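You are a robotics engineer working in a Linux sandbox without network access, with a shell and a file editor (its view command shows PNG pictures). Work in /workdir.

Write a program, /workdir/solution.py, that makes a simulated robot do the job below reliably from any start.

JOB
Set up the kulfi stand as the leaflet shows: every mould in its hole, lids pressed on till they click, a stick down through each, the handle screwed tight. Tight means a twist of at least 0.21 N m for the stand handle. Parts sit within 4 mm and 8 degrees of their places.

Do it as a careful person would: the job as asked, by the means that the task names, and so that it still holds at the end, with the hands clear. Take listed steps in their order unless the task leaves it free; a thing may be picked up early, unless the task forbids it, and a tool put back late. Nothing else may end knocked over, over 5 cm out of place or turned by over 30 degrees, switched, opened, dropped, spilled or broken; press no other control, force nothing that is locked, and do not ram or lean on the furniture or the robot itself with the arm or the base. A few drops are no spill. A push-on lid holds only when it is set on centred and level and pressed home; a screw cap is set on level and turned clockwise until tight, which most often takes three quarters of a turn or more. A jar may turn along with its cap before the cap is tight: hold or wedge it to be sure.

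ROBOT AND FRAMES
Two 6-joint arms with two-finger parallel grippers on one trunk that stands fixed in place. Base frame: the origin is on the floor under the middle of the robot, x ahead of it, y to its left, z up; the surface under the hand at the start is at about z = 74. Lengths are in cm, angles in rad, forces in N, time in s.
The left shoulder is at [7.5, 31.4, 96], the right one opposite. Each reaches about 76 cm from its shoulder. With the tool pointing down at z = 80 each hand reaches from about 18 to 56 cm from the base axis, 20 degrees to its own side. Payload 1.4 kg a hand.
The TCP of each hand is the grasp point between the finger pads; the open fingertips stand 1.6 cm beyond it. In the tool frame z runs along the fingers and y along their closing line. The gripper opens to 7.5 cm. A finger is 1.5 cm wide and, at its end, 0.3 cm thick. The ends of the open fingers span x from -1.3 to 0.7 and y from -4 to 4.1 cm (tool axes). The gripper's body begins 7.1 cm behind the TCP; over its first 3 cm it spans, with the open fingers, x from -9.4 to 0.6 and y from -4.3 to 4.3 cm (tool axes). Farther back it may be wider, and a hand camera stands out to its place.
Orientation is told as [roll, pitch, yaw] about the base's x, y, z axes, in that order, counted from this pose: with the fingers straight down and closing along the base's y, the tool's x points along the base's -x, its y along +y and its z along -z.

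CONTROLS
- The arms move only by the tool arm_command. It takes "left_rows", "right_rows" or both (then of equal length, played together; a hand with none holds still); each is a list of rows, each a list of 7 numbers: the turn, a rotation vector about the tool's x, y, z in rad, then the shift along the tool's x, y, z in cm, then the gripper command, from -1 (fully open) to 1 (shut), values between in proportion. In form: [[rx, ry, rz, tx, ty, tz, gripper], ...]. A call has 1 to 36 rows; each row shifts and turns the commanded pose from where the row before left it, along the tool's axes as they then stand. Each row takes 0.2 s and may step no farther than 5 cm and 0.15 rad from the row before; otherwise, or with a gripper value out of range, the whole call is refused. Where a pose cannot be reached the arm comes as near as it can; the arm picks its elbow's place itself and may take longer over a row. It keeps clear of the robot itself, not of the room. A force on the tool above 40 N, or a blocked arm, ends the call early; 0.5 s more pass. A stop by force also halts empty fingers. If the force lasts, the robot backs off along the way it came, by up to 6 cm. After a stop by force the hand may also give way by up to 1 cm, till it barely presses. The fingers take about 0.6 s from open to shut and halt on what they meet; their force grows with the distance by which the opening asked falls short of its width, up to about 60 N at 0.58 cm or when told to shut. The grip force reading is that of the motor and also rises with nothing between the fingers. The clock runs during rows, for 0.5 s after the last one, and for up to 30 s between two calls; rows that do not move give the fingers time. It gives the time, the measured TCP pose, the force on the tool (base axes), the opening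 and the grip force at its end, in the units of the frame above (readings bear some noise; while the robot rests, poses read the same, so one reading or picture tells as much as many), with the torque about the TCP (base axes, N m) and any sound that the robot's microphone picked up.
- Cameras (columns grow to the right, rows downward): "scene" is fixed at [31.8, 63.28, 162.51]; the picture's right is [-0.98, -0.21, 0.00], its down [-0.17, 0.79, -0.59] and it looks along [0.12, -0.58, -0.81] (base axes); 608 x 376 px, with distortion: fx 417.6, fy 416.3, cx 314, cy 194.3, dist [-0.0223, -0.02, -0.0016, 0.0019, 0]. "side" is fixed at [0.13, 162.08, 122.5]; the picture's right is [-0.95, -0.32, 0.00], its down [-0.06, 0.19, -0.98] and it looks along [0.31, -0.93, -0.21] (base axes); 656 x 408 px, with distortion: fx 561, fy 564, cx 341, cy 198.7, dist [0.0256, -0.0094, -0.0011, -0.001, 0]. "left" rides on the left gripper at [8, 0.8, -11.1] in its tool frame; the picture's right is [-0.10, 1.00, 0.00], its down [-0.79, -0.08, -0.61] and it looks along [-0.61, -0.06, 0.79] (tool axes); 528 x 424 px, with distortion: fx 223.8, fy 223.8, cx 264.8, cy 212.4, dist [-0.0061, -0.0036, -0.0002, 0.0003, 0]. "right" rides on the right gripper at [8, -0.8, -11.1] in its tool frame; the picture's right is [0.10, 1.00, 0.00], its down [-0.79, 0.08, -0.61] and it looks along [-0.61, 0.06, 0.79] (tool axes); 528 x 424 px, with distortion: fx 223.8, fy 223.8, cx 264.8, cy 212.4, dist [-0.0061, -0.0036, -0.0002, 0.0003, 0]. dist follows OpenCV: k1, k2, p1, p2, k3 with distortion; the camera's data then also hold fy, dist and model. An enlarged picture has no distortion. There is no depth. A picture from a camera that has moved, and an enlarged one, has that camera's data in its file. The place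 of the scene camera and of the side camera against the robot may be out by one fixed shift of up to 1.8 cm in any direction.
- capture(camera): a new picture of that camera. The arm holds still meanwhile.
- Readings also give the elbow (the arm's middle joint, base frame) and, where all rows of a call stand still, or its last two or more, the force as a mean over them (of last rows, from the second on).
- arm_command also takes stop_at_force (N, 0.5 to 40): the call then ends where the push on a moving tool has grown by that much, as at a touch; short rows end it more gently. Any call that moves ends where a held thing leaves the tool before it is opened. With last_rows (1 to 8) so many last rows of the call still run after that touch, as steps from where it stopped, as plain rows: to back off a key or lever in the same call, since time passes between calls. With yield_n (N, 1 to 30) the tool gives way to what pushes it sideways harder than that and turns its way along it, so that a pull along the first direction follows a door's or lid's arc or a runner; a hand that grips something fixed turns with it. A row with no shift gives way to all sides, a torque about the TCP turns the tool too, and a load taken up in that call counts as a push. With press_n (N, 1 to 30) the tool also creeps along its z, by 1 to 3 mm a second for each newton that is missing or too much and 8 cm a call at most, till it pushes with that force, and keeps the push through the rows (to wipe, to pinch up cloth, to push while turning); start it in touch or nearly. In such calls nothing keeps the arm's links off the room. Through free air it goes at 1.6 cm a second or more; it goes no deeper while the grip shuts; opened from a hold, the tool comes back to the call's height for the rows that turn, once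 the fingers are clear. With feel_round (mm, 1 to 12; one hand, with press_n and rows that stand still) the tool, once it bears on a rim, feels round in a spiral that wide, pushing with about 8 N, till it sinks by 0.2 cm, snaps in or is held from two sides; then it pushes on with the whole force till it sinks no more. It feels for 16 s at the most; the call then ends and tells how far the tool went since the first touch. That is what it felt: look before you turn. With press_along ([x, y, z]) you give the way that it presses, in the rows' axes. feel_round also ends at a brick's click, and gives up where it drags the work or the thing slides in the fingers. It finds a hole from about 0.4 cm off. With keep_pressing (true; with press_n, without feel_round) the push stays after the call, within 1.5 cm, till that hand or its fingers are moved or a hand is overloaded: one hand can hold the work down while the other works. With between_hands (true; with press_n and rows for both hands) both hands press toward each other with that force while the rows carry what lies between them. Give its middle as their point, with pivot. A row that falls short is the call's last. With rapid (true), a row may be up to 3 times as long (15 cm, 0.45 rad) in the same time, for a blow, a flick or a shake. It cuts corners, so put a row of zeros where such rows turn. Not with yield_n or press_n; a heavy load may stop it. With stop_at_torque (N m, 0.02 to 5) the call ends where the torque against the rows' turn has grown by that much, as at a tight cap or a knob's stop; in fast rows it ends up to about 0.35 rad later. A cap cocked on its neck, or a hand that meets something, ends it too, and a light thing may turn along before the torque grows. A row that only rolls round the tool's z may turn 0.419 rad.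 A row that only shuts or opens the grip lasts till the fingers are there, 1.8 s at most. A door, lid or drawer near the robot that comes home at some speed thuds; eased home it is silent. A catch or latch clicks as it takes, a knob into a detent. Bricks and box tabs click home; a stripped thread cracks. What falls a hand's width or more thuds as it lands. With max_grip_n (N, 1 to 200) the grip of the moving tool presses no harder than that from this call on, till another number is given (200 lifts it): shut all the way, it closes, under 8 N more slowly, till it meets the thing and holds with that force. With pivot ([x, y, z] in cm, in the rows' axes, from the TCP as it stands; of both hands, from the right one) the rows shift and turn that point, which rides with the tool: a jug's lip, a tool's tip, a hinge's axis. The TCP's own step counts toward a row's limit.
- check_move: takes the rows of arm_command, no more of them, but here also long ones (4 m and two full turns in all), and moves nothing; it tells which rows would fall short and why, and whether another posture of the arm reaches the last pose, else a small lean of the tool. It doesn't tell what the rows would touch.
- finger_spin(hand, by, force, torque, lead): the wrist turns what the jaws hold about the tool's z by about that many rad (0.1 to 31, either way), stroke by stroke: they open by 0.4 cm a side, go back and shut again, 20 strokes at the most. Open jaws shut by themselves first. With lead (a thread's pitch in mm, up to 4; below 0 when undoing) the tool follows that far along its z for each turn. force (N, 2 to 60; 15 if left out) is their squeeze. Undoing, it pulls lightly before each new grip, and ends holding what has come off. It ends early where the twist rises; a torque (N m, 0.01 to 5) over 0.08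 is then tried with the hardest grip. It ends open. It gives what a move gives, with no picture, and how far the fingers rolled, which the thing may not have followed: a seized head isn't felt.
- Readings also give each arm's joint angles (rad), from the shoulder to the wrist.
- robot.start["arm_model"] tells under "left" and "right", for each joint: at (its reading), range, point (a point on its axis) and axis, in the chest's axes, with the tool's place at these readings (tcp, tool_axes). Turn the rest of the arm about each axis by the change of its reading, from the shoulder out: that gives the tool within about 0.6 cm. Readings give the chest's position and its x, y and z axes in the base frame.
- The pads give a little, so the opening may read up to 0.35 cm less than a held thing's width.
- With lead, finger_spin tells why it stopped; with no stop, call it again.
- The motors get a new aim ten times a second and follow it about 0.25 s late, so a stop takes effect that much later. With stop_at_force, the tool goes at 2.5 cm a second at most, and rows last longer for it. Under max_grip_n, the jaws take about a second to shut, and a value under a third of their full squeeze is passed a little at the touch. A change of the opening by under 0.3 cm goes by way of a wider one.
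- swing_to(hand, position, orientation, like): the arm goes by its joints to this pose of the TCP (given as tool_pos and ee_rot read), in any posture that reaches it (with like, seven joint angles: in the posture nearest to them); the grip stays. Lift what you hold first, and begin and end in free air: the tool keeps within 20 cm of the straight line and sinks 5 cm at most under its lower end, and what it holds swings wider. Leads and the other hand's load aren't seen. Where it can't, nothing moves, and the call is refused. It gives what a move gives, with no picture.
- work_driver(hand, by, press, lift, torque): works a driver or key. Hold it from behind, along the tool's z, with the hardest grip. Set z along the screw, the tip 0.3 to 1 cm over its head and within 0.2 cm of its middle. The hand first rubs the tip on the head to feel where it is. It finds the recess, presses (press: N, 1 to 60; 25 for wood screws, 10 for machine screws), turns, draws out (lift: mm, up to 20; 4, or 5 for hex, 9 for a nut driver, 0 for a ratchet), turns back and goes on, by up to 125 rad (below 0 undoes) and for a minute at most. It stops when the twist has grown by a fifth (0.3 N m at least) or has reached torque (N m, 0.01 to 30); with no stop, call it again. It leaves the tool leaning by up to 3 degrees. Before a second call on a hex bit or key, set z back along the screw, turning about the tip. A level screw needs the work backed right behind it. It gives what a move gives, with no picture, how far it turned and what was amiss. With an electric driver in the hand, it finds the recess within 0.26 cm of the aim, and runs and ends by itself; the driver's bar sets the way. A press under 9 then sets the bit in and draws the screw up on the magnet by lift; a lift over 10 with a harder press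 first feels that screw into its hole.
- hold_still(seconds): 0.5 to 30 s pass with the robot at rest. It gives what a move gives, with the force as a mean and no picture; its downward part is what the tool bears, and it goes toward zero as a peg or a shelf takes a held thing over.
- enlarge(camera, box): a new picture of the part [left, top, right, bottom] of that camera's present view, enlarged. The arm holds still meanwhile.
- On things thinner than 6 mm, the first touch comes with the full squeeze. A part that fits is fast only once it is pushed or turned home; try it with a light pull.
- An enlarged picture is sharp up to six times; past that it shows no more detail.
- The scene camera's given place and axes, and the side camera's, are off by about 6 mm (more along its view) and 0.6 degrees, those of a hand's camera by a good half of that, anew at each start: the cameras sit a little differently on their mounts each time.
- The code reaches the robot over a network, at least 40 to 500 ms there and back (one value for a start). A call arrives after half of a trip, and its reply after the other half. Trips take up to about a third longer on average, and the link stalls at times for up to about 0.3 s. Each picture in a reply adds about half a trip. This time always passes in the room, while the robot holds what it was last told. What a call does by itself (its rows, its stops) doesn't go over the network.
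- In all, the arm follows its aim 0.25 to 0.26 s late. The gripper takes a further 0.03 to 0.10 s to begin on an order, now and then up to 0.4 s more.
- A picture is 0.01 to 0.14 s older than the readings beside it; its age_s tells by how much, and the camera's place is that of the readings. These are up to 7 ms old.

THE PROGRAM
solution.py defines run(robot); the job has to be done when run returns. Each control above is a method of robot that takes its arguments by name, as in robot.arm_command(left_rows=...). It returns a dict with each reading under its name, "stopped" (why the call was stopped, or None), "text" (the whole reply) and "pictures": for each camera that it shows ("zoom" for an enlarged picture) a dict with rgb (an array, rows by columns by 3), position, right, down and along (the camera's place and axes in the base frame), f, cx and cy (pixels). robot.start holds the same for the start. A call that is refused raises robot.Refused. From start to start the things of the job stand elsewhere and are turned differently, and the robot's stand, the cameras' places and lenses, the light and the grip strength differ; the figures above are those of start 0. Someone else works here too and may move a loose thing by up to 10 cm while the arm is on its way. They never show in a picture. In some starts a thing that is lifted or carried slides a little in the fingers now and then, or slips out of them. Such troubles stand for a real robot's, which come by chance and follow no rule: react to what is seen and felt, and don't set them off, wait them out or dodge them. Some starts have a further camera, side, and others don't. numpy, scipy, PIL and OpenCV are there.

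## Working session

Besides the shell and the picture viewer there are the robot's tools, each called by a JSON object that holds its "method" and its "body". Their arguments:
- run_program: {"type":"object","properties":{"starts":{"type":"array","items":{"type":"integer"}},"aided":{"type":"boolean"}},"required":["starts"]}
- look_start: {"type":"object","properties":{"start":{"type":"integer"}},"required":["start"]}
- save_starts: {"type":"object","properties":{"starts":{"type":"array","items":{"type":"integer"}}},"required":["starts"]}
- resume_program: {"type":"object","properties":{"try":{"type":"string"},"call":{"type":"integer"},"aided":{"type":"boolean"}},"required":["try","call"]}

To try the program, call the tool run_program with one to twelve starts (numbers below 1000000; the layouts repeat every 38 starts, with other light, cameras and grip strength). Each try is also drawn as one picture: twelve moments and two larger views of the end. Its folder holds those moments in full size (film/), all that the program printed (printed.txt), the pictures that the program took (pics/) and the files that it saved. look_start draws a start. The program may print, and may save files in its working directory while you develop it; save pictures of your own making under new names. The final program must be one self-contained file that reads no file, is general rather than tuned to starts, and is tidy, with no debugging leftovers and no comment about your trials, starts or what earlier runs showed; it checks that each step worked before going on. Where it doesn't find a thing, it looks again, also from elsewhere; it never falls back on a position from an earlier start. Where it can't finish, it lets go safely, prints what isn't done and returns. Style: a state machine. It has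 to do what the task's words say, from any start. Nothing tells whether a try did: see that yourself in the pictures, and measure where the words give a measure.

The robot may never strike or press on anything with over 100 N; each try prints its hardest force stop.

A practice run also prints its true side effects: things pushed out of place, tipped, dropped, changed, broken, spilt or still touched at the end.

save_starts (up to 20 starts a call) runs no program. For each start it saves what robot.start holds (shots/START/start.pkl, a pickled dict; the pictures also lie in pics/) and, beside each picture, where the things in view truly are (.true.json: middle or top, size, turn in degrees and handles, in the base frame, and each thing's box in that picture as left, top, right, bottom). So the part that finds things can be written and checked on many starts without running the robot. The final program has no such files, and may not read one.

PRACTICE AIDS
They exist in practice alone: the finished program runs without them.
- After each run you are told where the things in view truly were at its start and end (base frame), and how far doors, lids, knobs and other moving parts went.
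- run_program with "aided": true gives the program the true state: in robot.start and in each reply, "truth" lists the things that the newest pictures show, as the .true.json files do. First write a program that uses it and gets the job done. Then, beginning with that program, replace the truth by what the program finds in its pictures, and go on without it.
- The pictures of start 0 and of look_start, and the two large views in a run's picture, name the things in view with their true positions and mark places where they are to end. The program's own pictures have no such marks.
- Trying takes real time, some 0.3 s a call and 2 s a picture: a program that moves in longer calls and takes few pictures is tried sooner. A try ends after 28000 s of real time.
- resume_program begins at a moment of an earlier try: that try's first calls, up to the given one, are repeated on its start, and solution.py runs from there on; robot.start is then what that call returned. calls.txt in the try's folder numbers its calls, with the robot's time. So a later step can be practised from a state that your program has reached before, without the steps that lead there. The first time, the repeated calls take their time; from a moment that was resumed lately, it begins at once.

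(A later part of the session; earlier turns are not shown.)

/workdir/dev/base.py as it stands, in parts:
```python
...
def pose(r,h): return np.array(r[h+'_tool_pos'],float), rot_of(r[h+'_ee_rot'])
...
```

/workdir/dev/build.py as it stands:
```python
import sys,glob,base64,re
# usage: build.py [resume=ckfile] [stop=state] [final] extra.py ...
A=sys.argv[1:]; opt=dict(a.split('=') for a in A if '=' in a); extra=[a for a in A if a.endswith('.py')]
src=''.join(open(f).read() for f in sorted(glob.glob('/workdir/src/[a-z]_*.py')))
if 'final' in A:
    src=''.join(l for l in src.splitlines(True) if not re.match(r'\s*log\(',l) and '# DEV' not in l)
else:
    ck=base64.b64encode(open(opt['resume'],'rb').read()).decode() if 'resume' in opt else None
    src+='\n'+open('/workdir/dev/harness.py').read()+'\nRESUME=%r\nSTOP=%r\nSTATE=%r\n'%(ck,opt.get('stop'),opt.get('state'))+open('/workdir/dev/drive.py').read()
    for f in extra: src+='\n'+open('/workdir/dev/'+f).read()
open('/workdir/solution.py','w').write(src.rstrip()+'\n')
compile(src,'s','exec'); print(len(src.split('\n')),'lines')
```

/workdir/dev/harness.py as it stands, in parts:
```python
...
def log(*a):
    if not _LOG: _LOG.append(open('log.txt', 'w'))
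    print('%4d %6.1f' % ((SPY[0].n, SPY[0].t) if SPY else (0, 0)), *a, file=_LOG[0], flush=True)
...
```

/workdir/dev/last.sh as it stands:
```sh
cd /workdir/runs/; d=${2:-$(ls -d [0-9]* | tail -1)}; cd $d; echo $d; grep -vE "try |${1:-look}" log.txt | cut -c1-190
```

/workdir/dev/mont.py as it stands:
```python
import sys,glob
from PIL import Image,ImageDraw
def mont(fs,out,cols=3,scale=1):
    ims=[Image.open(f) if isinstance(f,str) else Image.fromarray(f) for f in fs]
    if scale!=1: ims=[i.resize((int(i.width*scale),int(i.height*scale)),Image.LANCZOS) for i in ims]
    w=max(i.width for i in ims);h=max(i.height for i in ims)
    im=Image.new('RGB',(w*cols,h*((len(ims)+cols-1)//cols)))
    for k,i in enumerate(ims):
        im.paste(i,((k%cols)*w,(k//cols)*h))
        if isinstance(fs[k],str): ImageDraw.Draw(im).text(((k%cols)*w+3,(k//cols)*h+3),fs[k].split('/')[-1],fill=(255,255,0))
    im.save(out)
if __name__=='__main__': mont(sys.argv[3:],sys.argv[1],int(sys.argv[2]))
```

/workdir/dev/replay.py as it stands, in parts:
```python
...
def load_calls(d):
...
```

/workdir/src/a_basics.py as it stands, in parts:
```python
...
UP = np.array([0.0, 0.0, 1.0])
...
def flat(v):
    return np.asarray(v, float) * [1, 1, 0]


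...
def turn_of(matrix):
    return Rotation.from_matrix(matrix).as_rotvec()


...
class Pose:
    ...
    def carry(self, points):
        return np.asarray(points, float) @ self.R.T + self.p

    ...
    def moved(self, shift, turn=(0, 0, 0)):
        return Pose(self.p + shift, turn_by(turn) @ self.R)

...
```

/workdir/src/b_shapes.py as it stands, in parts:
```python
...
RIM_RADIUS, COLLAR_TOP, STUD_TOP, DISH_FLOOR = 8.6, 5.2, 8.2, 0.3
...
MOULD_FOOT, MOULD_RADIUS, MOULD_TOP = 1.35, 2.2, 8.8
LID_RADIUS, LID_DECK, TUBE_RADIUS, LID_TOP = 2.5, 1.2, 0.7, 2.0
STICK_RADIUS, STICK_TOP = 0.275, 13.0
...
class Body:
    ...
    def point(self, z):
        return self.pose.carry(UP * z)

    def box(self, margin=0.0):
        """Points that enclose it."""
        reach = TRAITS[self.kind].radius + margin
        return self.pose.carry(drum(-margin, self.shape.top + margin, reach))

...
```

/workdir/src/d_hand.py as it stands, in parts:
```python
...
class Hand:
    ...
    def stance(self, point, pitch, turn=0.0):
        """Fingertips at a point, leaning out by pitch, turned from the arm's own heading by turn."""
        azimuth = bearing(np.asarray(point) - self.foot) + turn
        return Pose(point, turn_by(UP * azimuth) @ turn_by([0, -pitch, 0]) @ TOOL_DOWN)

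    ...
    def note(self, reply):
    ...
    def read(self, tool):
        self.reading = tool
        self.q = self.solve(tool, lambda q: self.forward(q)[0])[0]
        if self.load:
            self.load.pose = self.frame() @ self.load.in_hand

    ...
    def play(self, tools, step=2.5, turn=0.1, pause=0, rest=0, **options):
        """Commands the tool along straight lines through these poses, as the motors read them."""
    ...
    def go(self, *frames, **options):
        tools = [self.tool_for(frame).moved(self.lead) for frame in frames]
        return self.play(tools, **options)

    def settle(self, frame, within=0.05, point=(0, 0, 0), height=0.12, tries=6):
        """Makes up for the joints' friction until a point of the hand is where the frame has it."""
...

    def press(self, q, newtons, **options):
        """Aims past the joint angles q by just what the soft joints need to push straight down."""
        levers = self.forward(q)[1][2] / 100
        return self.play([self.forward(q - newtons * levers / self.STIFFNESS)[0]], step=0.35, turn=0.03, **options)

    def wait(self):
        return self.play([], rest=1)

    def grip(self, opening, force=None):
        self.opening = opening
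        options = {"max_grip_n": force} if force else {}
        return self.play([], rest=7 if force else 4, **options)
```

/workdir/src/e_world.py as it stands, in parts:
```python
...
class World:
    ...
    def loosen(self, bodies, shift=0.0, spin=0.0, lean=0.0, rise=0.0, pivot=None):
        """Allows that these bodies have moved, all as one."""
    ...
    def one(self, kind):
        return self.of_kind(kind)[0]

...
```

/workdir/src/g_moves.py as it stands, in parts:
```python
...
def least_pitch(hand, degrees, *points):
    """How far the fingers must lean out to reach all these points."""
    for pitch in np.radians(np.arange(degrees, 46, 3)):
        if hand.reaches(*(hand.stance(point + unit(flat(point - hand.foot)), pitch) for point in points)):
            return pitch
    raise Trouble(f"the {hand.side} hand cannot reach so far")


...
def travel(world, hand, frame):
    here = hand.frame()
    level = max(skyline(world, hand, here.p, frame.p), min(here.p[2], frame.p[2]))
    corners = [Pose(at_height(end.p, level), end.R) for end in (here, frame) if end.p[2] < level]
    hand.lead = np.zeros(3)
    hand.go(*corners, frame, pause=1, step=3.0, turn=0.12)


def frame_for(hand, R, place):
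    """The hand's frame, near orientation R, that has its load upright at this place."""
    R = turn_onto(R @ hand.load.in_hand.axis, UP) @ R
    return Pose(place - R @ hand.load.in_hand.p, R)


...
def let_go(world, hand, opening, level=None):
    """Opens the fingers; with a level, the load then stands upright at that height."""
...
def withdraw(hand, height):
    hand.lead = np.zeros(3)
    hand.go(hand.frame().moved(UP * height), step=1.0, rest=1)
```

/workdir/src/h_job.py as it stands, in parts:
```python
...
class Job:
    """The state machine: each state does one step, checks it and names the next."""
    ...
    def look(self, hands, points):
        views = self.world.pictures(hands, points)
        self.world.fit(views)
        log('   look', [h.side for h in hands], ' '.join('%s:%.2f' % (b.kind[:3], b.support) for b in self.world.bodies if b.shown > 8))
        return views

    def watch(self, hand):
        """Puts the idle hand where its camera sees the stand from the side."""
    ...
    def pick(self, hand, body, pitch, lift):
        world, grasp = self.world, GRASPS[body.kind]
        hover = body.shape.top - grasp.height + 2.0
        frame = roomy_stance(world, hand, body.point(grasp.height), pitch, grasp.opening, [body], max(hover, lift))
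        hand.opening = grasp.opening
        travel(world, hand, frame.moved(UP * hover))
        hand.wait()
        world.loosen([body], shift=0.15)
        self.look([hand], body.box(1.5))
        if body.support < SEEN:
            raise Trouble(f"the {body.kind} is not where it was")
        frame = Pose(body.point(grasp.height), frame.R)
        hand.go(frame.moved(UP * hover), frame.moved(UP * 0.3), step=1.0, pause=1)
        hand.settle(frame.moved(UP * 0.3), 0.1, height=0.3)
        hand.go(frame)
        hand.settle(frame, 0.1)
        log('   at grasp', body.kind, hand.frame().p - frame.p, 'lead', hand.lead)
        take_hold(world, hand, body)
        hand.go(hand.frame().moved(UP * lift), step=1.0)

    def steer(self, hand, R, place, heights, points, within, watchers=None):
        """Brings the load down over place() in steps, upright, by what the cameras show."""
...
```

```bash
cd /workdir/runs/016_start12 && ls ov | tail -12 && python ../../dev/mont.py /tmp/m.png 1 ov/0229.jpg ov/0244.jpg ov/0288.jpg
```

```text
0224.jpg
0229.jpg
0240.jpg
0244.jpg
0247.jpg
0255.jpg
0261.jpg
0265.jpg
0269.jpg
0274.jpg
0284.jpg
0288.jpg
```

View /tmp/m.png

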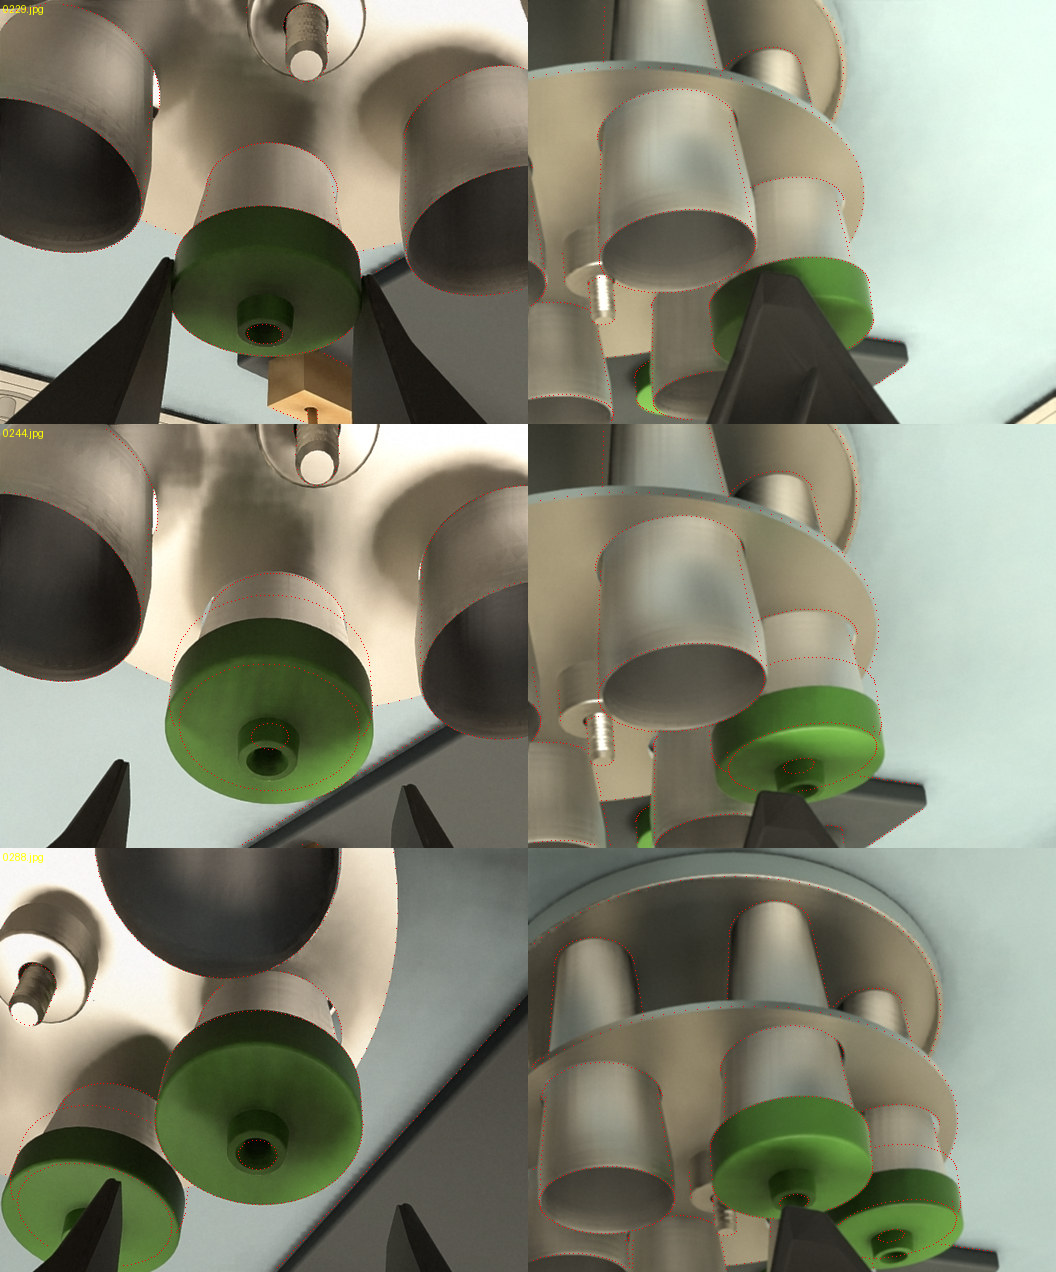

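```bash
cd /workdir/runs/016_start12 && ls -la --time-style=full-iso . | head -14; ls pics | wc -l; ls -la --time-style=full-iso ck | sed -n '4p;$p'; tail -3 calls.txt; cat ../../dev/replay.py
```

```text
total 5412
drwxr-xr-x  6 agent agent    4096 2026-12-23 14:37:26.253473667 +0000 .
drwxr-xr-x 22 agent agent    4096 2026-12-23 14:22:47.261441541 +0000 ..
-rw-r--r--  1 agent agent 3945328 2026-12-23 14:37:08.009467098 +0000 calls.pkl
-rw-r--r--  1 agent agent    6396 1970-01-01 00:00:00.000000000 +0000 calls.txt
drwxr-xr-x  2 agent agent    4096 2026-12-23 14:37:08.009473000 +0000 ck
drwxr-xr-x  2 agent agent    4096 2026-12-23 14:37:26.133473663 +0000 film
-rw-r--r--  1 agent agent 1468451 1970-01-01 00:00:00.000000000 +0000 film.png
-rw-r--r--  1 agent agent   17364 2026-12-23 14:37:08.016651158 +0000 log.txt
drwxr-xr-x  2 agent agent    4096 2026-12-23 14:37:04.101472857 +0000 ov
drwxr-xr-x  2 agent agent   12288 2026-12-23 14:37:03.721472844 +0000 pics
-rw-r--r--  1 agent agent       0 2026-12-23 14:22:47.840699848 +0000 printed.txt
-rw-r--r--  1 agent agent   60718 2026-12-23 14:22:47.270735902 +0000 solution.py
188
-rw-r--r-- 1 agent agent  33075 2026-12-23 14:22:48.262096083 +0000 0000_survey.pkl
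-rw-r--r-- 1 agent agent 307989 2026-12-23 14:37:08.016651158 +0000 0289_done.pkl
287 399.5 s enlarge
288 399.6 s enlarge
289 403.0 s arm_command
import sys,glob,pickle,time,os
import numpy as np
from PIL import Image
def load_calls(d):
    f=open(d+'/calls.pkl','rb'); C=[]
    while True:
        try: C.append(pickle.load(f))
        except EOFError: break
    pics=sorted([p for p in glob.glob(d+'/pics/*.png') if not os.path.basename(p).startswith('000_')],key=lambda p:int(os.path.basename(p).split('_')[0])); i=0
    for name,k,r in C[1:]:
        for c,p in r.get('pictures',{}).items():
            p['file']=pics[i] if i<len(pics) else None; i+=1
    return C
def with_rgb(r):
    for p in r.get('pictures',{}).values():
        if 'rgb' not in p: p['rgb']=np.array(Image.open(p['file']).convert('RGB'))
    return r
class Loose:
    """replays by pictures"""
    class Refused(Exception): pass
    def __init__(s,d): s.C=load_calls(d); s.start=s.C[0][2]; s.i=1
    def nxt(s):
        j=s.i
        while j<len(s.C) and s.C[j][0] not in('capture','enlarge'): j+=1
        return j
    def arm_command(s,**k):
        j=s.nxt()-1
        while s.C[j][0] in('capture','enlarge'): j-=1
        return s.C[j][2]
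    def capture(s,**k):
        j=s.nxt(); s.i=j+1; return with_rgb(s.C[j][2])
    enlarge=capture
def source(*extra):
    return ''.join(open(f).read() for f in sorted(glob.glob('/workdir/src/[a-z]_*.py')))+''.join('\n'+open('/workdir/dev/'+e).read() for e in extra)
```

```bash
cd /workdir/runs/016_start12 && python - <<'E'
import glob,os
T={int(l.split()[0]):(float(l.split()[1]),l.split()[3]) for l in open('calls.txt') if l.split()[0].isdigit()}
ev=sorted((int(os.path.basename(f)[:4]),os.path.getmtime(f)) for f in glob.glob('ov/*.jpg'))
import numpy as np
A=[];b=[]
for (n0,t0),(n1,t1) in zip(ev,ev[1:]):
    pics=sum(T[i][1] in('enlarge','capture') for i in range(n0+1,n1+1)); mv=n1-n0-pics
    A.append([pics,mv,T[n1][0]-T[n0][0]]); b.append(t1-t0)
    print(n0,n1,pics,mv,round(T[n1][0]-T[n0][0],1),round(t1-t0,1),end=' | ')
print(np.linalg.lstsq(np.array(A[8:]),np.array(b[8:]),rcond=None)[0])
E
ls -la --time-style=full-iso pics | sed -n '20,26p'; nproc; cd ..; for d in 010_start*; do echo $d $(stat -c %y $d/solution.py $d/calls.pkl | cut -c12-19); done
```

```text
2 4 1 1 6.2 6.4 | 4 6 1 1 2.6 4.1 | 6 8 1 1 3.2 4.8 | 8 11 1 2 4.9 7.1 | 11 13 1 1 3.2 4.4 | 13 15 1 1 3.0 4.4 | 15 17 1 1 3.2 4.5 | 17 21 1 3 7.0 9.2 | 21 30 1 8 12.9 19.7 | 30 34 1 3 6.2 10.3 | 34 38 1 3 6.8 10.0 | 38 46 2 6 12.5 33.0 | 46 55 2 7 7.5 18.4 | 55 61 2 4 4.4 11.1 | 61 67 2 4 9.1 19.3 | 67 71 1 3 6.7 8.8 | 71 79 2 6 12.7 23.5 | 79 83 2 2 3.9 9.7 | 83 88 2 3 6.1 11.4 | 88 91 1 2 3.9 5.7 | 91 102 2 9 15.2 28.5 | 102 106 2 2 3.9 11.4 | 106 111 2 3 6.0 12.6 | 111 114 1 2 5.2 7.7 | 114 122 2 6 12.7 25.7 | 122 126 2 2 4.1 11.6 | 126 131 2 3 6.3 14.0 | 131 134 1 2 4.1 6.5 | 134 142 2 6 12.5 25.9 | 142 147 2 3 4.9 12.6 | 147 152 2 3 6.0 12.6 | 152 155 1 2 5.1 8.0 | 155 169 2 12 18.0 30.7 | 169 175 2 4 5.9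 14.8 | 175 180 2 3 6.2 12.4 | 180 183 1 2 4.3 6.3 | 183 192 2 7 14.2 28.7 | 192 196 2 2 4.0 10.8 | 196 201 2 3 6.1 14.5 | 201 205 1 3 6.9 9.1 | 205 212 2 5 11.3 23.8 | 212 221 2 7 7.7 18.2 | 221 224 2 1 1.7 5.2 | 224 229 2 3 5.7 16.1 | 229 240 2 9 26.3 83.7 | 240 244 2 2 3.9 10.1 | 244 247 1 2 5.7 7.5 | 247 255 2 6 12.9 25.3 | 255 261 2 4 4.7 10.9 | 261 265 2 2 2.7 7.0 | 265 269 2 2 2.5 6.6 | 269 274 2 3 5.7 12.3 | 274 284 2 8 24.5 83.3 | 284 288 2 2 4.0 7.7 | [ 0.10554106 -2.86482056  3.73739777]
-rw-r--r-- 1 agent agent    277 1970-01-01 00:00:00.000000000 +0000 013_left.json
-rw-r--r-- 1 agent agent 260171 1970-01-01 00:00:00.000000000 +0000 013_left.png
-rw-r--r-- 1 agent agent    275 1970-01-01 00:00:00.000000000 +0000 016_left.json
-rw-r--r-- 1 agent agent 271885 1970-01-01 00:00:00.000000000 +0000 016_left.png
-rw-r--r-- 1 agent agent    275 1970-01-01 00:00:00.000000000 +0000 019_left.json
-rw-r--r-- 1 agent agent 263777 1970-01-01 00:00:00.000000000 +0000 019_left.png
-rw-r--r-- 1 agent agent    276 1970-01-01 00:00:00.000000000 +0000 021_left.json
2
010_start0 13:10:48 13:11:22
010_start12 13:10:48 13:11:22
010_start21 13:11:31 13:12:07
010_start30 13:10:47 13:11:22
010_start5 13:10:47 13:11:24
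```

```bash
cd /workdir && python - <<'E'
import sys; sys.path.insert(0,'dev')
from replay import *
C=load_calls('runs/016_start12')
for i in list(range(131,153))+list(range(203,232)):
    n,k,r=C[i]
    rows=k.get('left_rows') or k.get('right_rows') or []
    mv=sum(any(abs(v)>1e-9 for v in x[:6]) for x in rows)
    print(i,n[:3],len(rows),mv,round(r['time']-C[i-1][2]['time'],2),[a for a in k if 'rows' not in a and a not in('camera','box')],end=' | ')
print(C[150][2]['text'][:300]); print(C[149][2]['text'])
E
```

```text
Traceback (most recent call last):
  File "<stdin>", line 8, in <module>
KeyError: 'time'
```

```bash
cd /workdir && python - <<'E'
import sys; sys.path.insert(0,'dev')
from replay import *
C=load_calls('runs/016_start12')
T={int(l.split()[0]):float(l.split()[1]) for l in open('runs/016_start12/calls.txt') if l.split()[0].isdigit()}
for i in list(range(132,153))+list(range(203,232)):
    n,k,r=C[i]
    rows=k.get('left_rows') or k.get('right_rows') or []
    mv=sum(any(abs(v)>1e-9 for v in x[:6]) for x in rows)
    print(i,n[:3],len(rows),mv,round(T[i]-T[i-1],2),*[a for a in k if 'rows' not in a and a not in('camera','box')],end=' | ')
print(C[149][2]['text']); print(C[151][2].keys())
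E
```

```text
132 arm 11 9 3.2 | 133 arm 1 0 0.8 | 134 enl 0 0 0.1 | 135 arm 6 4 1.9 | 136 arm 2 1 1.0 | 137 arm 1 1 0.8 | 138 arm 7 0 3.2 max_grip_n | 139 arm 2 2 1.0 | 140 arm 19 16 4.4 | 141 enl 0 0 0.1 | 142 enl 0 0 0.1 | 143 arm 9 8 2.7 | 144 arm 2 1 1.0 | 145 arm 2 1 1.0 | 146 enl 0 0 0.1 | 147 enl 0 0 0.1 | 148 arm 8 7 2.5 | 149 arm 4 0 1.6 | 150 arm 6 5 1.7 | 151 enl 0 0 0.1 | 152 enl 0 0 0.1 | 203 arm 12 11 3.0 | 204 arm 1 0 0.8 | 205 enl 0 0 0.1 | 206 arm 7 5 2.2 | 207 arm 1 1 0.8 | 208 arm 7 0 2.6 max_grip_n | 209 arm 3 3 1.2 | 210 arm 18 16 4.3 | 211 enl 0 0 0.0 | 212 enl 0 0 0.2 | 213 arm 3 2 1.5 | 214 arm 2 1 1.0 | 215 arm 2 1 1.0 | 216 arm 2 1 1.0 | 217 arm 2 1 1.0 | 218 arm 2 1 1.0 | 219 arm 2 1 1.0 | 220 enl 0 0 0.1 | 221 enl 0 0 0.1 | 222 arm 3 2 1.5 | 223 enl 0 0 0.1 | 224 enl 0 0 0.1 | 225 arm 7 4 2.3 | 226 arm 5 2 1.6 | 227 arm 5 2 1.6 | 228 enl 0 0 0.1 | 229 enl 0 0 0.1 | 230 arm 9 6 2.7 | 231 arm 10 7 2.6 | time: 207.7
left_tool_pos: [32.73, 1.25, 83.32]
left_ee_rot: [-0.05, -0.286, -0.725]
left_contact_force: [0.0, -0.5, -0.1]
left_mean force: [0.39, -0.23, 0.8]
left_ft_torque: [0.03, 0.0, 0.04]
left_gripper_width: 5.62
left_grip_force: 0.1
left_joint angles: [0.801, 0.483, 0.0, 1.813, 0.555, 1.541, 0.073]
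left_elbow: [15.9, 19.69, 119.4]
right_tool_pos: [31.91, -16.67, 97.84]
right_ee_rot: [-0.091, -0.735, 1.386]
right_contact_force: [0.5, 0.1, -0.2]
right_mean force: [0.1, -0.03, 0.15]
right_ft_torque: [-0.01, -0.02, 0.04]
right_gripper_width: 7.45
right_grip_force: 0.2
right_joint angles: [0.253, -0.258, 0.0, 2.142, 0.798, 0.969, -0.953]
right_elbow: [1.41, -31.19, 121.49]
left joints allow a turn about the tool's z of: [2.094, -1.92]
chest position: [0.01, -0.01, 96.0]
chest axes: [[1.0, 0.0, 0.0], [0.0, 1.0, 0.0], [0.0, 0.0, 1.0]]
dict_keys(['stopped', 'text', '1.81 times; it has an f, cx and cy of its own', 'truth', 'pictures'])
```

```bash
cd /workdir && python - <<'E'
import re
def sub(f,a,b):
    s=open(f).read(); assert s.count(a)==1,(f,a,s.count(a)); open(f,'w').write(s.replace(a,b))
sub('src/d_hand.py','return self.play([], rest=7 if force else 4, **options)','return self.play([], rest=3 if force else 2, **options)')
sub('src/g_moves.py','hand.go(*corners, frame, pause=1, step=3.0, turn=0.12)','hand.go(*corners, frame, pause=1, rest=1, step=3.5, turn=0.14)')
sub('src/h_job.py','        hand.wait()\n','')
sub('src/b_shapes.py','LID_RADIUS, LID_DECK, TUBE_RADIUS, LID_TOP = 2.5, 1.2, 0.7, 2.0','LID_RADIUS, LID_SEAT, LID_DECK, TUBE_RADIUS, LID_TOP = 2.5, 1.0, 1.2, 0.7, 2.0')
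sub('src/d_hand.py','''    def press(self, q''','''    def creep(self, frame, depths, point=(0, 0, 0)):
        """Goes down below the frame in short steps, and makes up for drift to the side after each."""
        for depth in depths:
            reply = self.go(frame.moved(-UP * depth), step=0.3)
            self.lead += 0.7 * flat(frame.carry(point) - self.frame().carry(point))
        return reply

    def press(self, q''')
E
cat > dev/x1.py <<'E'
def _bare(self, kind, holders):
    return []
def set_mould(self):
    return "set_handle"
def set_handle(self):
    world, hand, stand, handle = self.world, self.right, self.world.one("stand"), self.world.one("handle")
    pitch = least_pitch(hand, 20, handle.point(12.0), stand.point(26.0))
    log('pitch', np.degrees(pitch), handle.p)
    self.pick(hand, handle, pitch, 2.0)
    R = hand.stance(stand.p, pitch).R
    place = lambda: stand.point(STUD_TOP)
    travel(world, hand, frame_for(hand, R, place() + UP * 2.2))
    points = lambda: np.r_[world.one("plate").box(0.3), handle.box(1.0)]
    frame = self.steer(hand, R, place, (2.0, 0.9, 0.3), points, 0.06)
    for d in (0.0, 0.2, 0.4, 0.7, 1.0, 1.3, 1.6, 2.0):
        hand.creep(frame, [d], handle.in_hand.p) if d < 0.5 else hand.go(frame.moved(-UP * d), step=0.3, rest=2)
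        log('down', d, handle.p - place(), hand.force, hand.lead)
    self.look([hand, self.left], points())
    log('set', handle.p - place(), np.degrees(handle.pose.tilt))
    let_go(world, hand, 5.0)
    withdraw(hand, 4.0)
    self.look([hand, self.left], points())
    log('handle', handle.p - place(), np.degrees(handle.pose.tilt))
    self.watch(hand)
    return "tighten"
def tighten(self):
    world, hand, stand, handle = self.world, self.left, self.world.one("stand"), self.world.one("handle")
    points = lambda: np.r_[world.one("plate").box(0.3), handle.box(1.0)]
    place = lambda: stand.point(STUD_TOP)
    frame = hand.stance(handle.point(8.1), 0.0)
    hand.opening = 5.0
    travel(world, hand, frame.moved(UP * 3.0))
    self.look([hand, self.right], points())
    frame = Pose(handle.point(8.1), frame.R)
    hand.go(frame.moved(UP * 3.0), frame.moved(UP * 0.3), step=1.0, pause=1)
    hand.settle(frame.moved(UP * 0.3), 0.1, height=0.3)
    self.look([hand, self.right], points())
    frame = Pose(handle.point(8.1), frame.R)
    hand.go(frame)
    hand.settle(frame, 0.06)
    log('at knob', hand.frame().p - frame.p, hand.lead)
    for k in range(4):
        reply = hand.robot.finger_spin(hand="left", by=3.2, force=15, torque=0.3, lead=1.25)
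        hand.note(reply)
        log(reply['text'].replace('\n', ' | ')[:900])
        hand.travelled += 10
        world.loosen([handle], shift=0.1, rise=0.2, lean=0.02)
        world.loosen([world.one("plate")], spin=0.2)
        self.look([hand, self.right], points())
        log('spun', handle.p - place(), np.degrees(handle.pose.tilt), 'plate', np.degrees(turn_of(world.one("plate").pose.R)), 'hand', hand.frame().p - handle.point(8.1), [(t.get('name'), t.get('turn', t.get('turned'))) for t in SPY[0].truth if 'stand' in str(t) or 'plate' in str(t)])
    return "done"
Job.set_mould, Job.set_handle, Job.tighten = set_mould, set_handle, tighten
E
python - <<'E'
import sys; sys.path.insert(0,'/workdir/dev')
from replay import *
C=load_calls('/workdir/runs/016_start12'); print(C[0][2]['truth'][:2])
E
python dev/build.py x1.py
```

```text
[{'name': 'kulfi stand', 'centre': [52.2, 4.2, 78.1], 'size': [17.2, 17.2, 8.2], 'yaw': -90.0, 'tilt': 0, 'foot_top_z': [74.0, 82.2]}, {'name': 'holder plate', 'centre': [52.5, -28.9, 76.0], 'size': [17.2, 17.2, 1.6], 'yaw': -75.0, 'tilt': 0, 'foot_top_z': [75.2, 76.8]}]
1370 lines
```

{"method": "run_program", "body": {"starts": [12,5], "aided": true}}

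```text
start 12: the program ran to its end; ended at 144 s after 107 calls; force stops 0; side effects: kulfi handle is still touched; picture: runs/017_start12/film.png
truly, at the start (base frame, cm): kulfi stand middle [52.2, 4.2, 78.1], turned -90.0 degrees; holder plate middle [52.5, -28.9, 76.0], turned -75.0 degrees; kulfi mould middle [36.5, 40.2, 79.6], turned -90.0 degrees; kulfi mould middle [36.5, 32.0, 79.6], turned -90.0 degrees; kulfi mould middle [36.5, 23.8, 79.6], turned -90.0 degrees; kulfi mould middle [45.0, 40.2, 79.6], turned -90.0 degrees; kulfi mould middle [45.0, 32.0, 79.6], turned -90.0 degrees; kulfi mould middle [45.0, 23.8, 79.6], turned -90.0 degrees; bamboo stick middle [54.3, 42.2, 81.7], turned -90.0 degrees; bamboo stick middle [54.7, 38.0, 81.7], turned -90.0 degrees; bamboo stick middle [54.5, 34.0, 81.7], turned -90.0 degrees; bamboo stick middle [54.5, 30.0, 81.7], turned -90.0 degrees; bamboo stick middle [54.3, 26.0, 81.7], turned -90.0 degrees; bamboo stick middle [54.3, 22.2, 81.7], turned -90.0 degrees; mould lid middle [34.6, -11.6, 76.2], turned -89.0 degrees; mould lid middle [34.7, -19.4, 76.2], turned -89.0 degrees
truly, at the end (base frame, cm): kulfi stand middle [39.1, 4.6, 78.1], turned -90.0 degrees; holder plate middle [51.5, -29.0, 76.0], turned -71.0 degrees; kulfi mould middle [36.5, 40.2, 79.6], turned -90.0 degrees; kulfi mould middle [36.5, 32.0, 79.6], turned -90.0 degrees; kulfi mould middle [36.5, 23.8, 79.6], turned -90.0 degrees; kulfi mould middle [45.0, 40.2, 79.6], turned -90.0 degrees; kulfi mould middle [45.0, 32.0, 79.6], turned -90.0 degrees; kulfi mould middle [45.0, 23.8, 79.6], turned -90.0 degrees; bamboo stick middle [54.3, 42.2, 81.7], turned -90.0 degrees; bamboo stick middle [54.7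, 38.0, 81.7], turned -90.0 degrees; bamboo stick middle [54.5, 34.0, 81.7], turned -90.0 degrees; bamboo stick middle [54.5, 30.0, 81.7], turned -90.0 degrees; bamboo stick middle [54.3, 26.0, 81.7], turned -90.0 degrees; bamboo stick middle [54.3, 22.2, 81.7], turned -90.0 degrees; mould lid middle [34.6, -11.6, 76.2], turned -89.0 degrees; mould lid middle [34.7, -19.4, 76.2], turned -89.0 degrees
nd, R, place() + UP * 2.2))
    ~~~~~~^^^^^^^^^^^^^^^^^^^^^^^^^^^^^^^^^^^^^^^^^^^^^^^^^^^^^
  File "solution.py", line 1009, in travel
    hand.go(*corners, frame, pause=1, rest=1, step=3.5, turn=0.14)
    ~~~~~~~^^^^^^^^^^^^^^^^^^^^^^^^^^^^^^^^^^^^^^^^^^^^^^^^^^^^^^^
  File "solution.py", line 608, in go
    tools = [self.tool_for(frame).moved(self.lead) for frame in frames]
             ~~~~~~~~~~~~~^^^^^^^
  File "solution.py", line 604, in tool_for
    raise Trouble(f"the {self.side} hand cannot reach {frame.p.round(1)}")
<run_path>.Trouble: the right hand cannot reach [ 57.2 -10.7  92.7]

start 5: the program ran to its end; ended at 107 s after 75 calls; force stops 0; side effects: kulfi handle is still touched; picture: runs/017_start5/film.png
truly, at the start (base frame, cm): kulfi stand middle [47.2, 7.3, 78.1], turned -84.0 degrees; holder plate middle [51.8, -27.6, 76.0], turned -78.0 degrees; kulfi mould middle [34.9, 40.7, 79.6], turned -92.0 degrees; kulfi mould middle [34.6, 32.5, 79.6], turned -92.0 degrees; kulfi mould middle [34.2, 24.3, 79.6], turned -92.0 degrees; kulfi mould middle [43.4, 40.3, 79.6], turned -92.0 degrees; kulfi mould middle [43.1, 32.1, 79.6], turned -92.0 degrees; kulfi mould middle [42.7, 23.9, 79.6], turned -92.0 degrees; bamboo stick middle [52.8, 41.9, 81.7], turned -92.0 degrees; bamboo stick middle [52.9, 37.7, 81.7], turned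 -92.0 degrees; bamboo stick middle [52.7, 33.7, 81.7], turned -92.0 degrees; bamboo stick middle [52.5, 29.7, 81.7], turned -92.0 degrees; bamboo stick middle [52.1, 25.7, 81.7], turned -92.0 degrees; bamboo stick middle [52.0, 21.9, 81.7], turned -92.0 degrees; mould lid middle [35.0, -9.2, 76.2], turned -92.0 degrees; mould lid middle [34.7, -17.0, 76.2], turned -92.0 degrees
truly, at the end (base frame, cm): kulfi stand middle [37.0, 6.8, 78.1], turned -83.0 degrees; holder plate middle [37.0, 6.8, 80.0], turned -31.0 degrees; kulfi mould middle [34.9, 40.7, 79.6], turned -92.0 degrees; kulfi mould middle [34.6, 32.5, 79.6], turned -92.0 degrees; kulfi mould middle [34.2, 24.3, 79.6], turned -92.0 degrees; kulfi mould middle [43.4, 40.3, 79.6], turned -92.0 degrees; kulfi mould middle [43.1, 32.1, 79.6], turned -92.0 degrees; kulfi mould middle [42.7, 23.9, 79.6], turned -92.0 degrees; bamboo stick middle [52.8, 41.9, 81.7], turned -92.0 degrees; bamboo stick middle [52.9, 37.7, 81.7], turned -92.0 degrees; bamboo stick middle [52.7, 33.7, 81.7], turned -92.0 degrees; bamboo stick middle [52.5, 29.7, 81.7], turned -92.0 degrees; bamboo stick middle [52.1, 25.7, 81.7], turned -92.0 degrees; bamboo stick middle [52.0, 21.9, 81.7], turned -92.0 degrees; mould lid middle [35.0, -9.2, 76.2], turned -92.0 degrees; mould lid middle [34.7, -17.0, 76.2], turned -92.0 degrees
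nd, R, place() + UP * 2.2))
    ~~~~~~^^^^^^^^^^^^^^^^^^^^^^^^^^^^^^^^^^^^^^^^^^^^^^^^^^^^^
  File "solution.py", line 1009, in travel
    hand.go(*corners, frame, pause=1, rest=1, step=3.5, turn=0.14)
    ~~~~~~~^^^^^^^^^^^^^^^^^^^^^^^^^^^^^^^^^^^^^^^^^^^^^^^^^^^^^^^
  File "solution.py", line 608, in go
    tools = [self.tool_for(frame).moved(self.lead) for frame in frames]
             ~~~~~~~~~~~~~^^^^^^^
  File "solution.py", line 604, in tool_for
    raise Trouble(f"the {self.side} hand cannot reach {frame.p.round(1)}")
<run_path>.Trouble: the right hand cannot reach [ 58.6 -10.   91.5]
```

```bash
cd /workdir; bash dev/last.sh "xxx" 017_start12 | sed -n '12,62p' | cut -c1-170; grep -n "pitch" runs/017_start5/log.txt
```

```text
  11   20.2    recognise lid 0.17 [ 35.36 -11.19  75.2 ] [ 33.86 -11.49  75.2 ]
  11   20.2 left 0 lid:0.93 lid:0.77 lid:0.73 pla:0.65 wid:0.96 sta:0.67 han:0.55 nar:0.75 mou:0.65 mou:0.62 mou:0.62 mou:0.63 mou:0.56 mou:0.53 sti:0.66 sti:0.64 sti:0.5
  13   23.5 left 1 lid:0.84 lid:0.81 pla:0.89 wid:0.96 sta:0.77 han:0.69 nar:0.91 mou:0.77 mou:0.68 mou:0.69 mou:0.71 mou:0.78 mou:0.77 sti:0.73 sti:0.66 sti:0.63 sti:0.5
  15   26.4 left 2 lid:0.70 lid:0.66 pla:0.58 wid:0.93 sta:0.43 han:0.54 nar:0.92 mou:0.70 mou:0.74 mou:0.67 mou:0.65 mou:0.72 mou:0.72 sti:0.73 sti:0.66 sti:0.49 sti:0.5
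  17   29.7 left 3 lid:0.57 lid:0.73 lid:0.54 lid:0.82 lid:0.78 lid:0.86 pla:0.65 wid:0.93 sta:0.65 han:0.63 nar:0.93 mou:0.69 mou:0.73 mou:0.67 sti:0.57 sti:0.70 sti:0.6
  18   32.1 == STATE fetch_stand
  18   32.1 work place [37.83  5.17 74.  ]
  20   35.7    look ['left'] lid:0.84 lid:0.83 pla:0.91 wid:0.93 sta:0.83 han:0.62
  25   42.0    at grasp stand [ 0.04 -0.06 -0.02] lead [-0.1  -0.18 -0.34]
  26   43.9    grip stand 0.74 49.3
  27   45.1    lifted [50.34  5.26 74.53] 2.6309261049074806
  29   47.9    look ['left'] lid:0.69 lid:0.73 lid:0.83 lid:0.76 pla:0.91 wid:0.92 sta:0.84 nar:0.80
  29   47.9    carried [36.58  5.8  74.87] 2.8984105456030087
  30   50.7 down [37.2   5.52 73.82] [-0.4 -1.2  0.4]
  33   53.7    look ['left'] lid:0.75 lid:0.80 lid:0.80 lid:0.72 pla:0.85 wid:0.89 sta:0.87 han:0.72 nar:0.82
  33   53.7 stand [37.22  5.48 73.99] 0.03570963715319285
  33   53.7    watch left [27.28 25.11 96.  ] -25.0 [-0.14 -0.43  2.25  1.04  0.89 -1.08]
  34   57.0 == STATE seat_plate
  36   59.8    look ['right'] pla:0.98 wid:0.93 han:0.63
  39   63.7    at grasp plate [-0.02 -0.02 -0.05] lead [-0.15 -0.08 -0.24]
  40   65.7    grip plate 2.3 35.7
  42   67.9    [arm_command] stopped=stopped in row 2 (right hand): the held thing left the tool; the commanded pose is now the measured one ['stopped in row 2 (right han
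  44   67.9    look ['right', 'left'] lid:0.66 lid:0.66 lid:0.74 lid:0.85 lid:0.83 lid:0.78 pla:0.11 wid:0.96 sta:0.62 han:0.77 mou:0.93
  44   67.9    steer plate [ 14.51 -33.9   -4.16] tilt 0.7 in hand [-0.04 -0.01  0.46] lead [0. 0. 0.]
  54   88.4    look ['right', 'left'] lid:0.63 lid:0.67 lid:0.81 pla:0.07 wid:0.91 sta:0.87 han:0.75 nar:0.90 mou:0.75 mou:0.69 mou:0.67
  54   88.4    steer plate [ 0.01 -0.14  0.73] tilt 0.3 in hand [-0.04 -0.02  0.45] lead [-0.09  0.11  0.08]
  58   90.9    look ['right', 'left'] lid:0.54 lid:0.63 lid:0.80 pla:0.02 wid:0.90 sta:0.87 han:0.70 nar:0.90 mou:0.78 mou:0.59 mou:0.67
  58   90.9    steer plate [-0.02 -0.1   0.05] tilt 0.2 in hand [-0.02 -0.02  0.45] lead [-0.23  0.04 -0.29]
  67   98.2    look ['right', 'left'] lid:0.59 lid:0.67 lid:0.82 pla:0.03 wid:0.92 sta:0.91 han:0.69 nar:0.93 mou:0.82 mou:0.68 mou:0.60
  67   98.2    steer plate [-0.12 -0.1   0.18] tilt 0.4 in hand [-0.02 -0.02  0.45] lead [-0.04  0.03  0.17]
  76  105.6    look ['right', 'left'] lid:0.66 lid:0.64 lid:0.81 pla:0.05 wid:0.91 sta:0.90 han:0.71 nar:0.93 mou:0.75 mou:0.70 mou:0.62 mou:0.61
  76  105.6    steer plate [0.09 0.1  0.45] tilt 0.3 in hand [-0.02 -0.02  0.45] lead [0.04 0.07 0.13]
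  85  113.2    look ['right', 'left'] lid:0.66 lid:0.67 lid:0.80 pla:0.04 wid:0.91 sta:0.91 han:0.73 nar:0.90 mou:0.77 mou:0.65 mou:0.64
  85  113.2    steer plate [-0.01 -0.    0.42] tilt 0.3 in hand [-0.02 -0.02  0.44] lead [0.12 0.09 0.3 ]
  86  116.5 down [0.16 0.15 2.78] [0.9 1.7 3.4] [0.12 0.09 0.3 ]
  87  119.1 down [0.21 0.16 2.61] [ 0.   2.1 13.7] [0.12 0.09 0.3 ]
  91  122.9    look ['right', 'left'] lid:0.60 lid:0.65 lid:0.81 lid:0.78 pla:0.02 wid:0.93 sta:0.38 han:0.65 nar:0.88 mou:0.70 mou:0.79 mou:0.63 mou:0.65 sti:0.47 sti:0.
  91  122.9 plate [0.11 0.13 2.59] 1.8441073310053642
  91  122.9    watch right [ 31.09 -15.61  96.  ] 25.0 [ 0.25 -0.27  2.15  0.8   0.97 -0.95]
  92  125.9 == STATE set_mould
  92  125.9 == STATE set_handle
  92  125.9 pitch 23.0 [ 57.49 -10.71  75.18]
  94  128.7    look ['right'] wid:0.96 han:0.73
 105  140.6    at grasp handle [-0.02  0.05 -0.03] lead [0.05 0.33 0.1 ]
 106  142.6    grip handle 2.81 35.0
 107  143.6 Traceback (most recent call last):
  File "solution.py", line 1313, in run
    state = job.step(state) if hasattr(job, 'step') else getattr(job, state)()
                                                         ~~~~~~~~~~~~~~~~~~~^^
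  File "solution.py", line 1329, in set_handle
    travel(world, hand, frame_for(hand, R, place() + UP * 2.2))
68:  68   95.7 pitch 26.0 [58.59 -9.92 75.18]
```

```bash
cd /workdir && python - <<'E'
import sys; sys.path.insert(0,'dev')
from replay import *
for d,rng in (('runs/017_start12',range(39,43)),('runs/016_start12',range(41,45))):
  C=load_calls(d)
  for i in rng:
    n,k,r=C[i]
    if n=='arm_command': print(i,len(k['right_rows']),r['time'],r['right_tool_pos'],r['right_gripper_width'],r['right_grip_force'],r['right_contact_force'],r['stopped'], [t['centre'] for t in r.get('truth',[]) if 'plate' in t['name']])
E
grep -n "plate" runs/016_start12/log.txt | head; bash dev/last.sh look 017_start5 | tail -32 | head -22
```

```text
39 1 63.7 [52.15, -29.11, 77.63] 4.6 0.1 [-3.4, 0.5, 1.4] None [[52.5, -28.9, 76.0]]
40 3 65.7 [52.12, -29.05, 77.49] 2.3 35.7 [-0.3, -0.1, 0.6] None [[52.5, -28.9, 76.0]]
41 3 67.0 [51.97, -29.1, 80.02] 1.09 0.1 [8.4, -0.2, -1.7] None [[51.5, -29.0, 76.0]]
42 19 67.9 [52.07, -29.02, 80.26] 0.0 33.1 [-4.4, -0.3, 1.5] stopped in row 2 (right hand): the held thing left the tool; the commanded pose is now the measured one [[51.5, -29.0, 76.0]]
41 1 65.6 [52.24, -29.09, 77.7] 4.6 0.0 [-0.5, -0.1, 0.7] None [[52.5, -28.9, 76.0]]
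42 7 68.4 [52.14, -29.08, 77.51] 2.3 35.7 [-0.4, 0.0, -0.2] None [[52.5, -29.0, 76.0]]
43 3 69.6 [51.51, -29.13, 79.33] 2.26 34.3 [0.9, 0.4, -4.0] None [[51.7, -29.0, 77.7]]
44 20 74.2 [37.26, 5.64, 86.06] 2.26 34.2 [1.6, 0.6, -1.6] None [[37.8, 4.9, 84.4]]
9:   2    2.6    try plate 0.89 [ 53.  -27.6  75.2] -> [ 52.31 -27.5   75.2 ] 0.93 110
55:  35   58.2 == STATE seat_plate
57:  41   65.6    at grasp plate [0.08 0.   0.02] lead [-0.09 -0.15 -0.19]
58:  42   68.4    grip plate 2.3 35.7
60:  46   74.2    steer plate [-0.26 -0.23  1.47] tilt 0.6 in hand [-0.05  0.03  0.42] lead [0. 0. 0.]
62:  55   81.7    steer plate [0.14 0.11 1.24] tilt 0.6 in hand [-0.05  0.03  0.42] lead [0.4  0.38 0.74]
64:  61   86.1    steer plate [ 0.   -0.05  0.38] tilt 1.1 in hand [-0.05  0.03  0.42] lead [0.38 0.4  0.84]
68:  67   95.2 plate [ 0.07 -0.11  0.09] 0.10827331504039257
  32   53.3 == STATE seat_plate
  41   64.2    at grasp plate [ 0.04  0.01 -0.09] lead [-0.05 -0.11 -0.21]
  42   66.2    grip plate 2.33 34.9
  46   71.2    steer plate [-0.49 -0.13  1.59] tilt 0.6 in hand [-0.04  0.01  0.44] lead [0. 0. 0.]
  55   78.7    steer plate [-0.02 -0.03  0.95] tilt 0.9 in hand [-0.04  0.01  0.44] lead [0.26 0.3  0.63]
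  61   83.4    steer plate [0.03 0.01 0.36] tilt 0.8 in hand [-0.04  0.01  0.44] lead [0.32 0.35 0.48]
  62   86.8 down [0.06 0.04 2.06] [ 0.4 -0.4  0.7] [0.32 0.35 0.48]
  63   89.4 down [0.04 0.06 0.14] [1.8 2.3 2.2] [0.32 0.35 0.48]
  67   92.5 plate [0.06 0.01 0.14] 0.10827078919847839
  67   92.5    watch right [ 27.75 -12.74  96.  ] 14.999999999999998 [ 0.45 -0.4   2.27  0.7   1.11 -0.63]
  68   95.7 == STATE set_mould
  68   95.7 == STATE set_handle
  68   95.7 pitch 26.0 [58.59 -9.92 75.18]
  73  102.8    at grasp handle [-0.01 -0.01  0.01] lead [ 0.13 -0.18 -0.3 ]
  74  105.2    grip handle 2.8 32.3
  75  106.5 Traceback (most recent call last):
  File "solution.py", line 1313, in run
    state = job.step(state) if hasattr(job, 'step') else getattr(job, state)()
                                                         ~~~~~~~~~~~~~~~~~~~^^
  File "solution.py", line 1329, in set_handle
    travel(world, hand, frame_for(hand, R, place() + UP * 2.2))
    ~~~~~~^^^^^^^^^^^^^^^^^^^^^^^^^^^^^^^^^^^^^^^^^^^^^^^^^^^^^
```

```bash
cd /workdir && python - <<'E'
from PIL import Image
im=Image.open('runs/016_start12/film.png'); print(im.size)
w,h=im.size
im.crop((0,int(h*0.55),w,h)).save('/tmp/m.png')
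E
ls runs/016_start12/film | tail -5
```

```text
(1280, 1000)
07_178s.png
08_221s.png
09_279s.png
10_332s.png
11_403s.png
```

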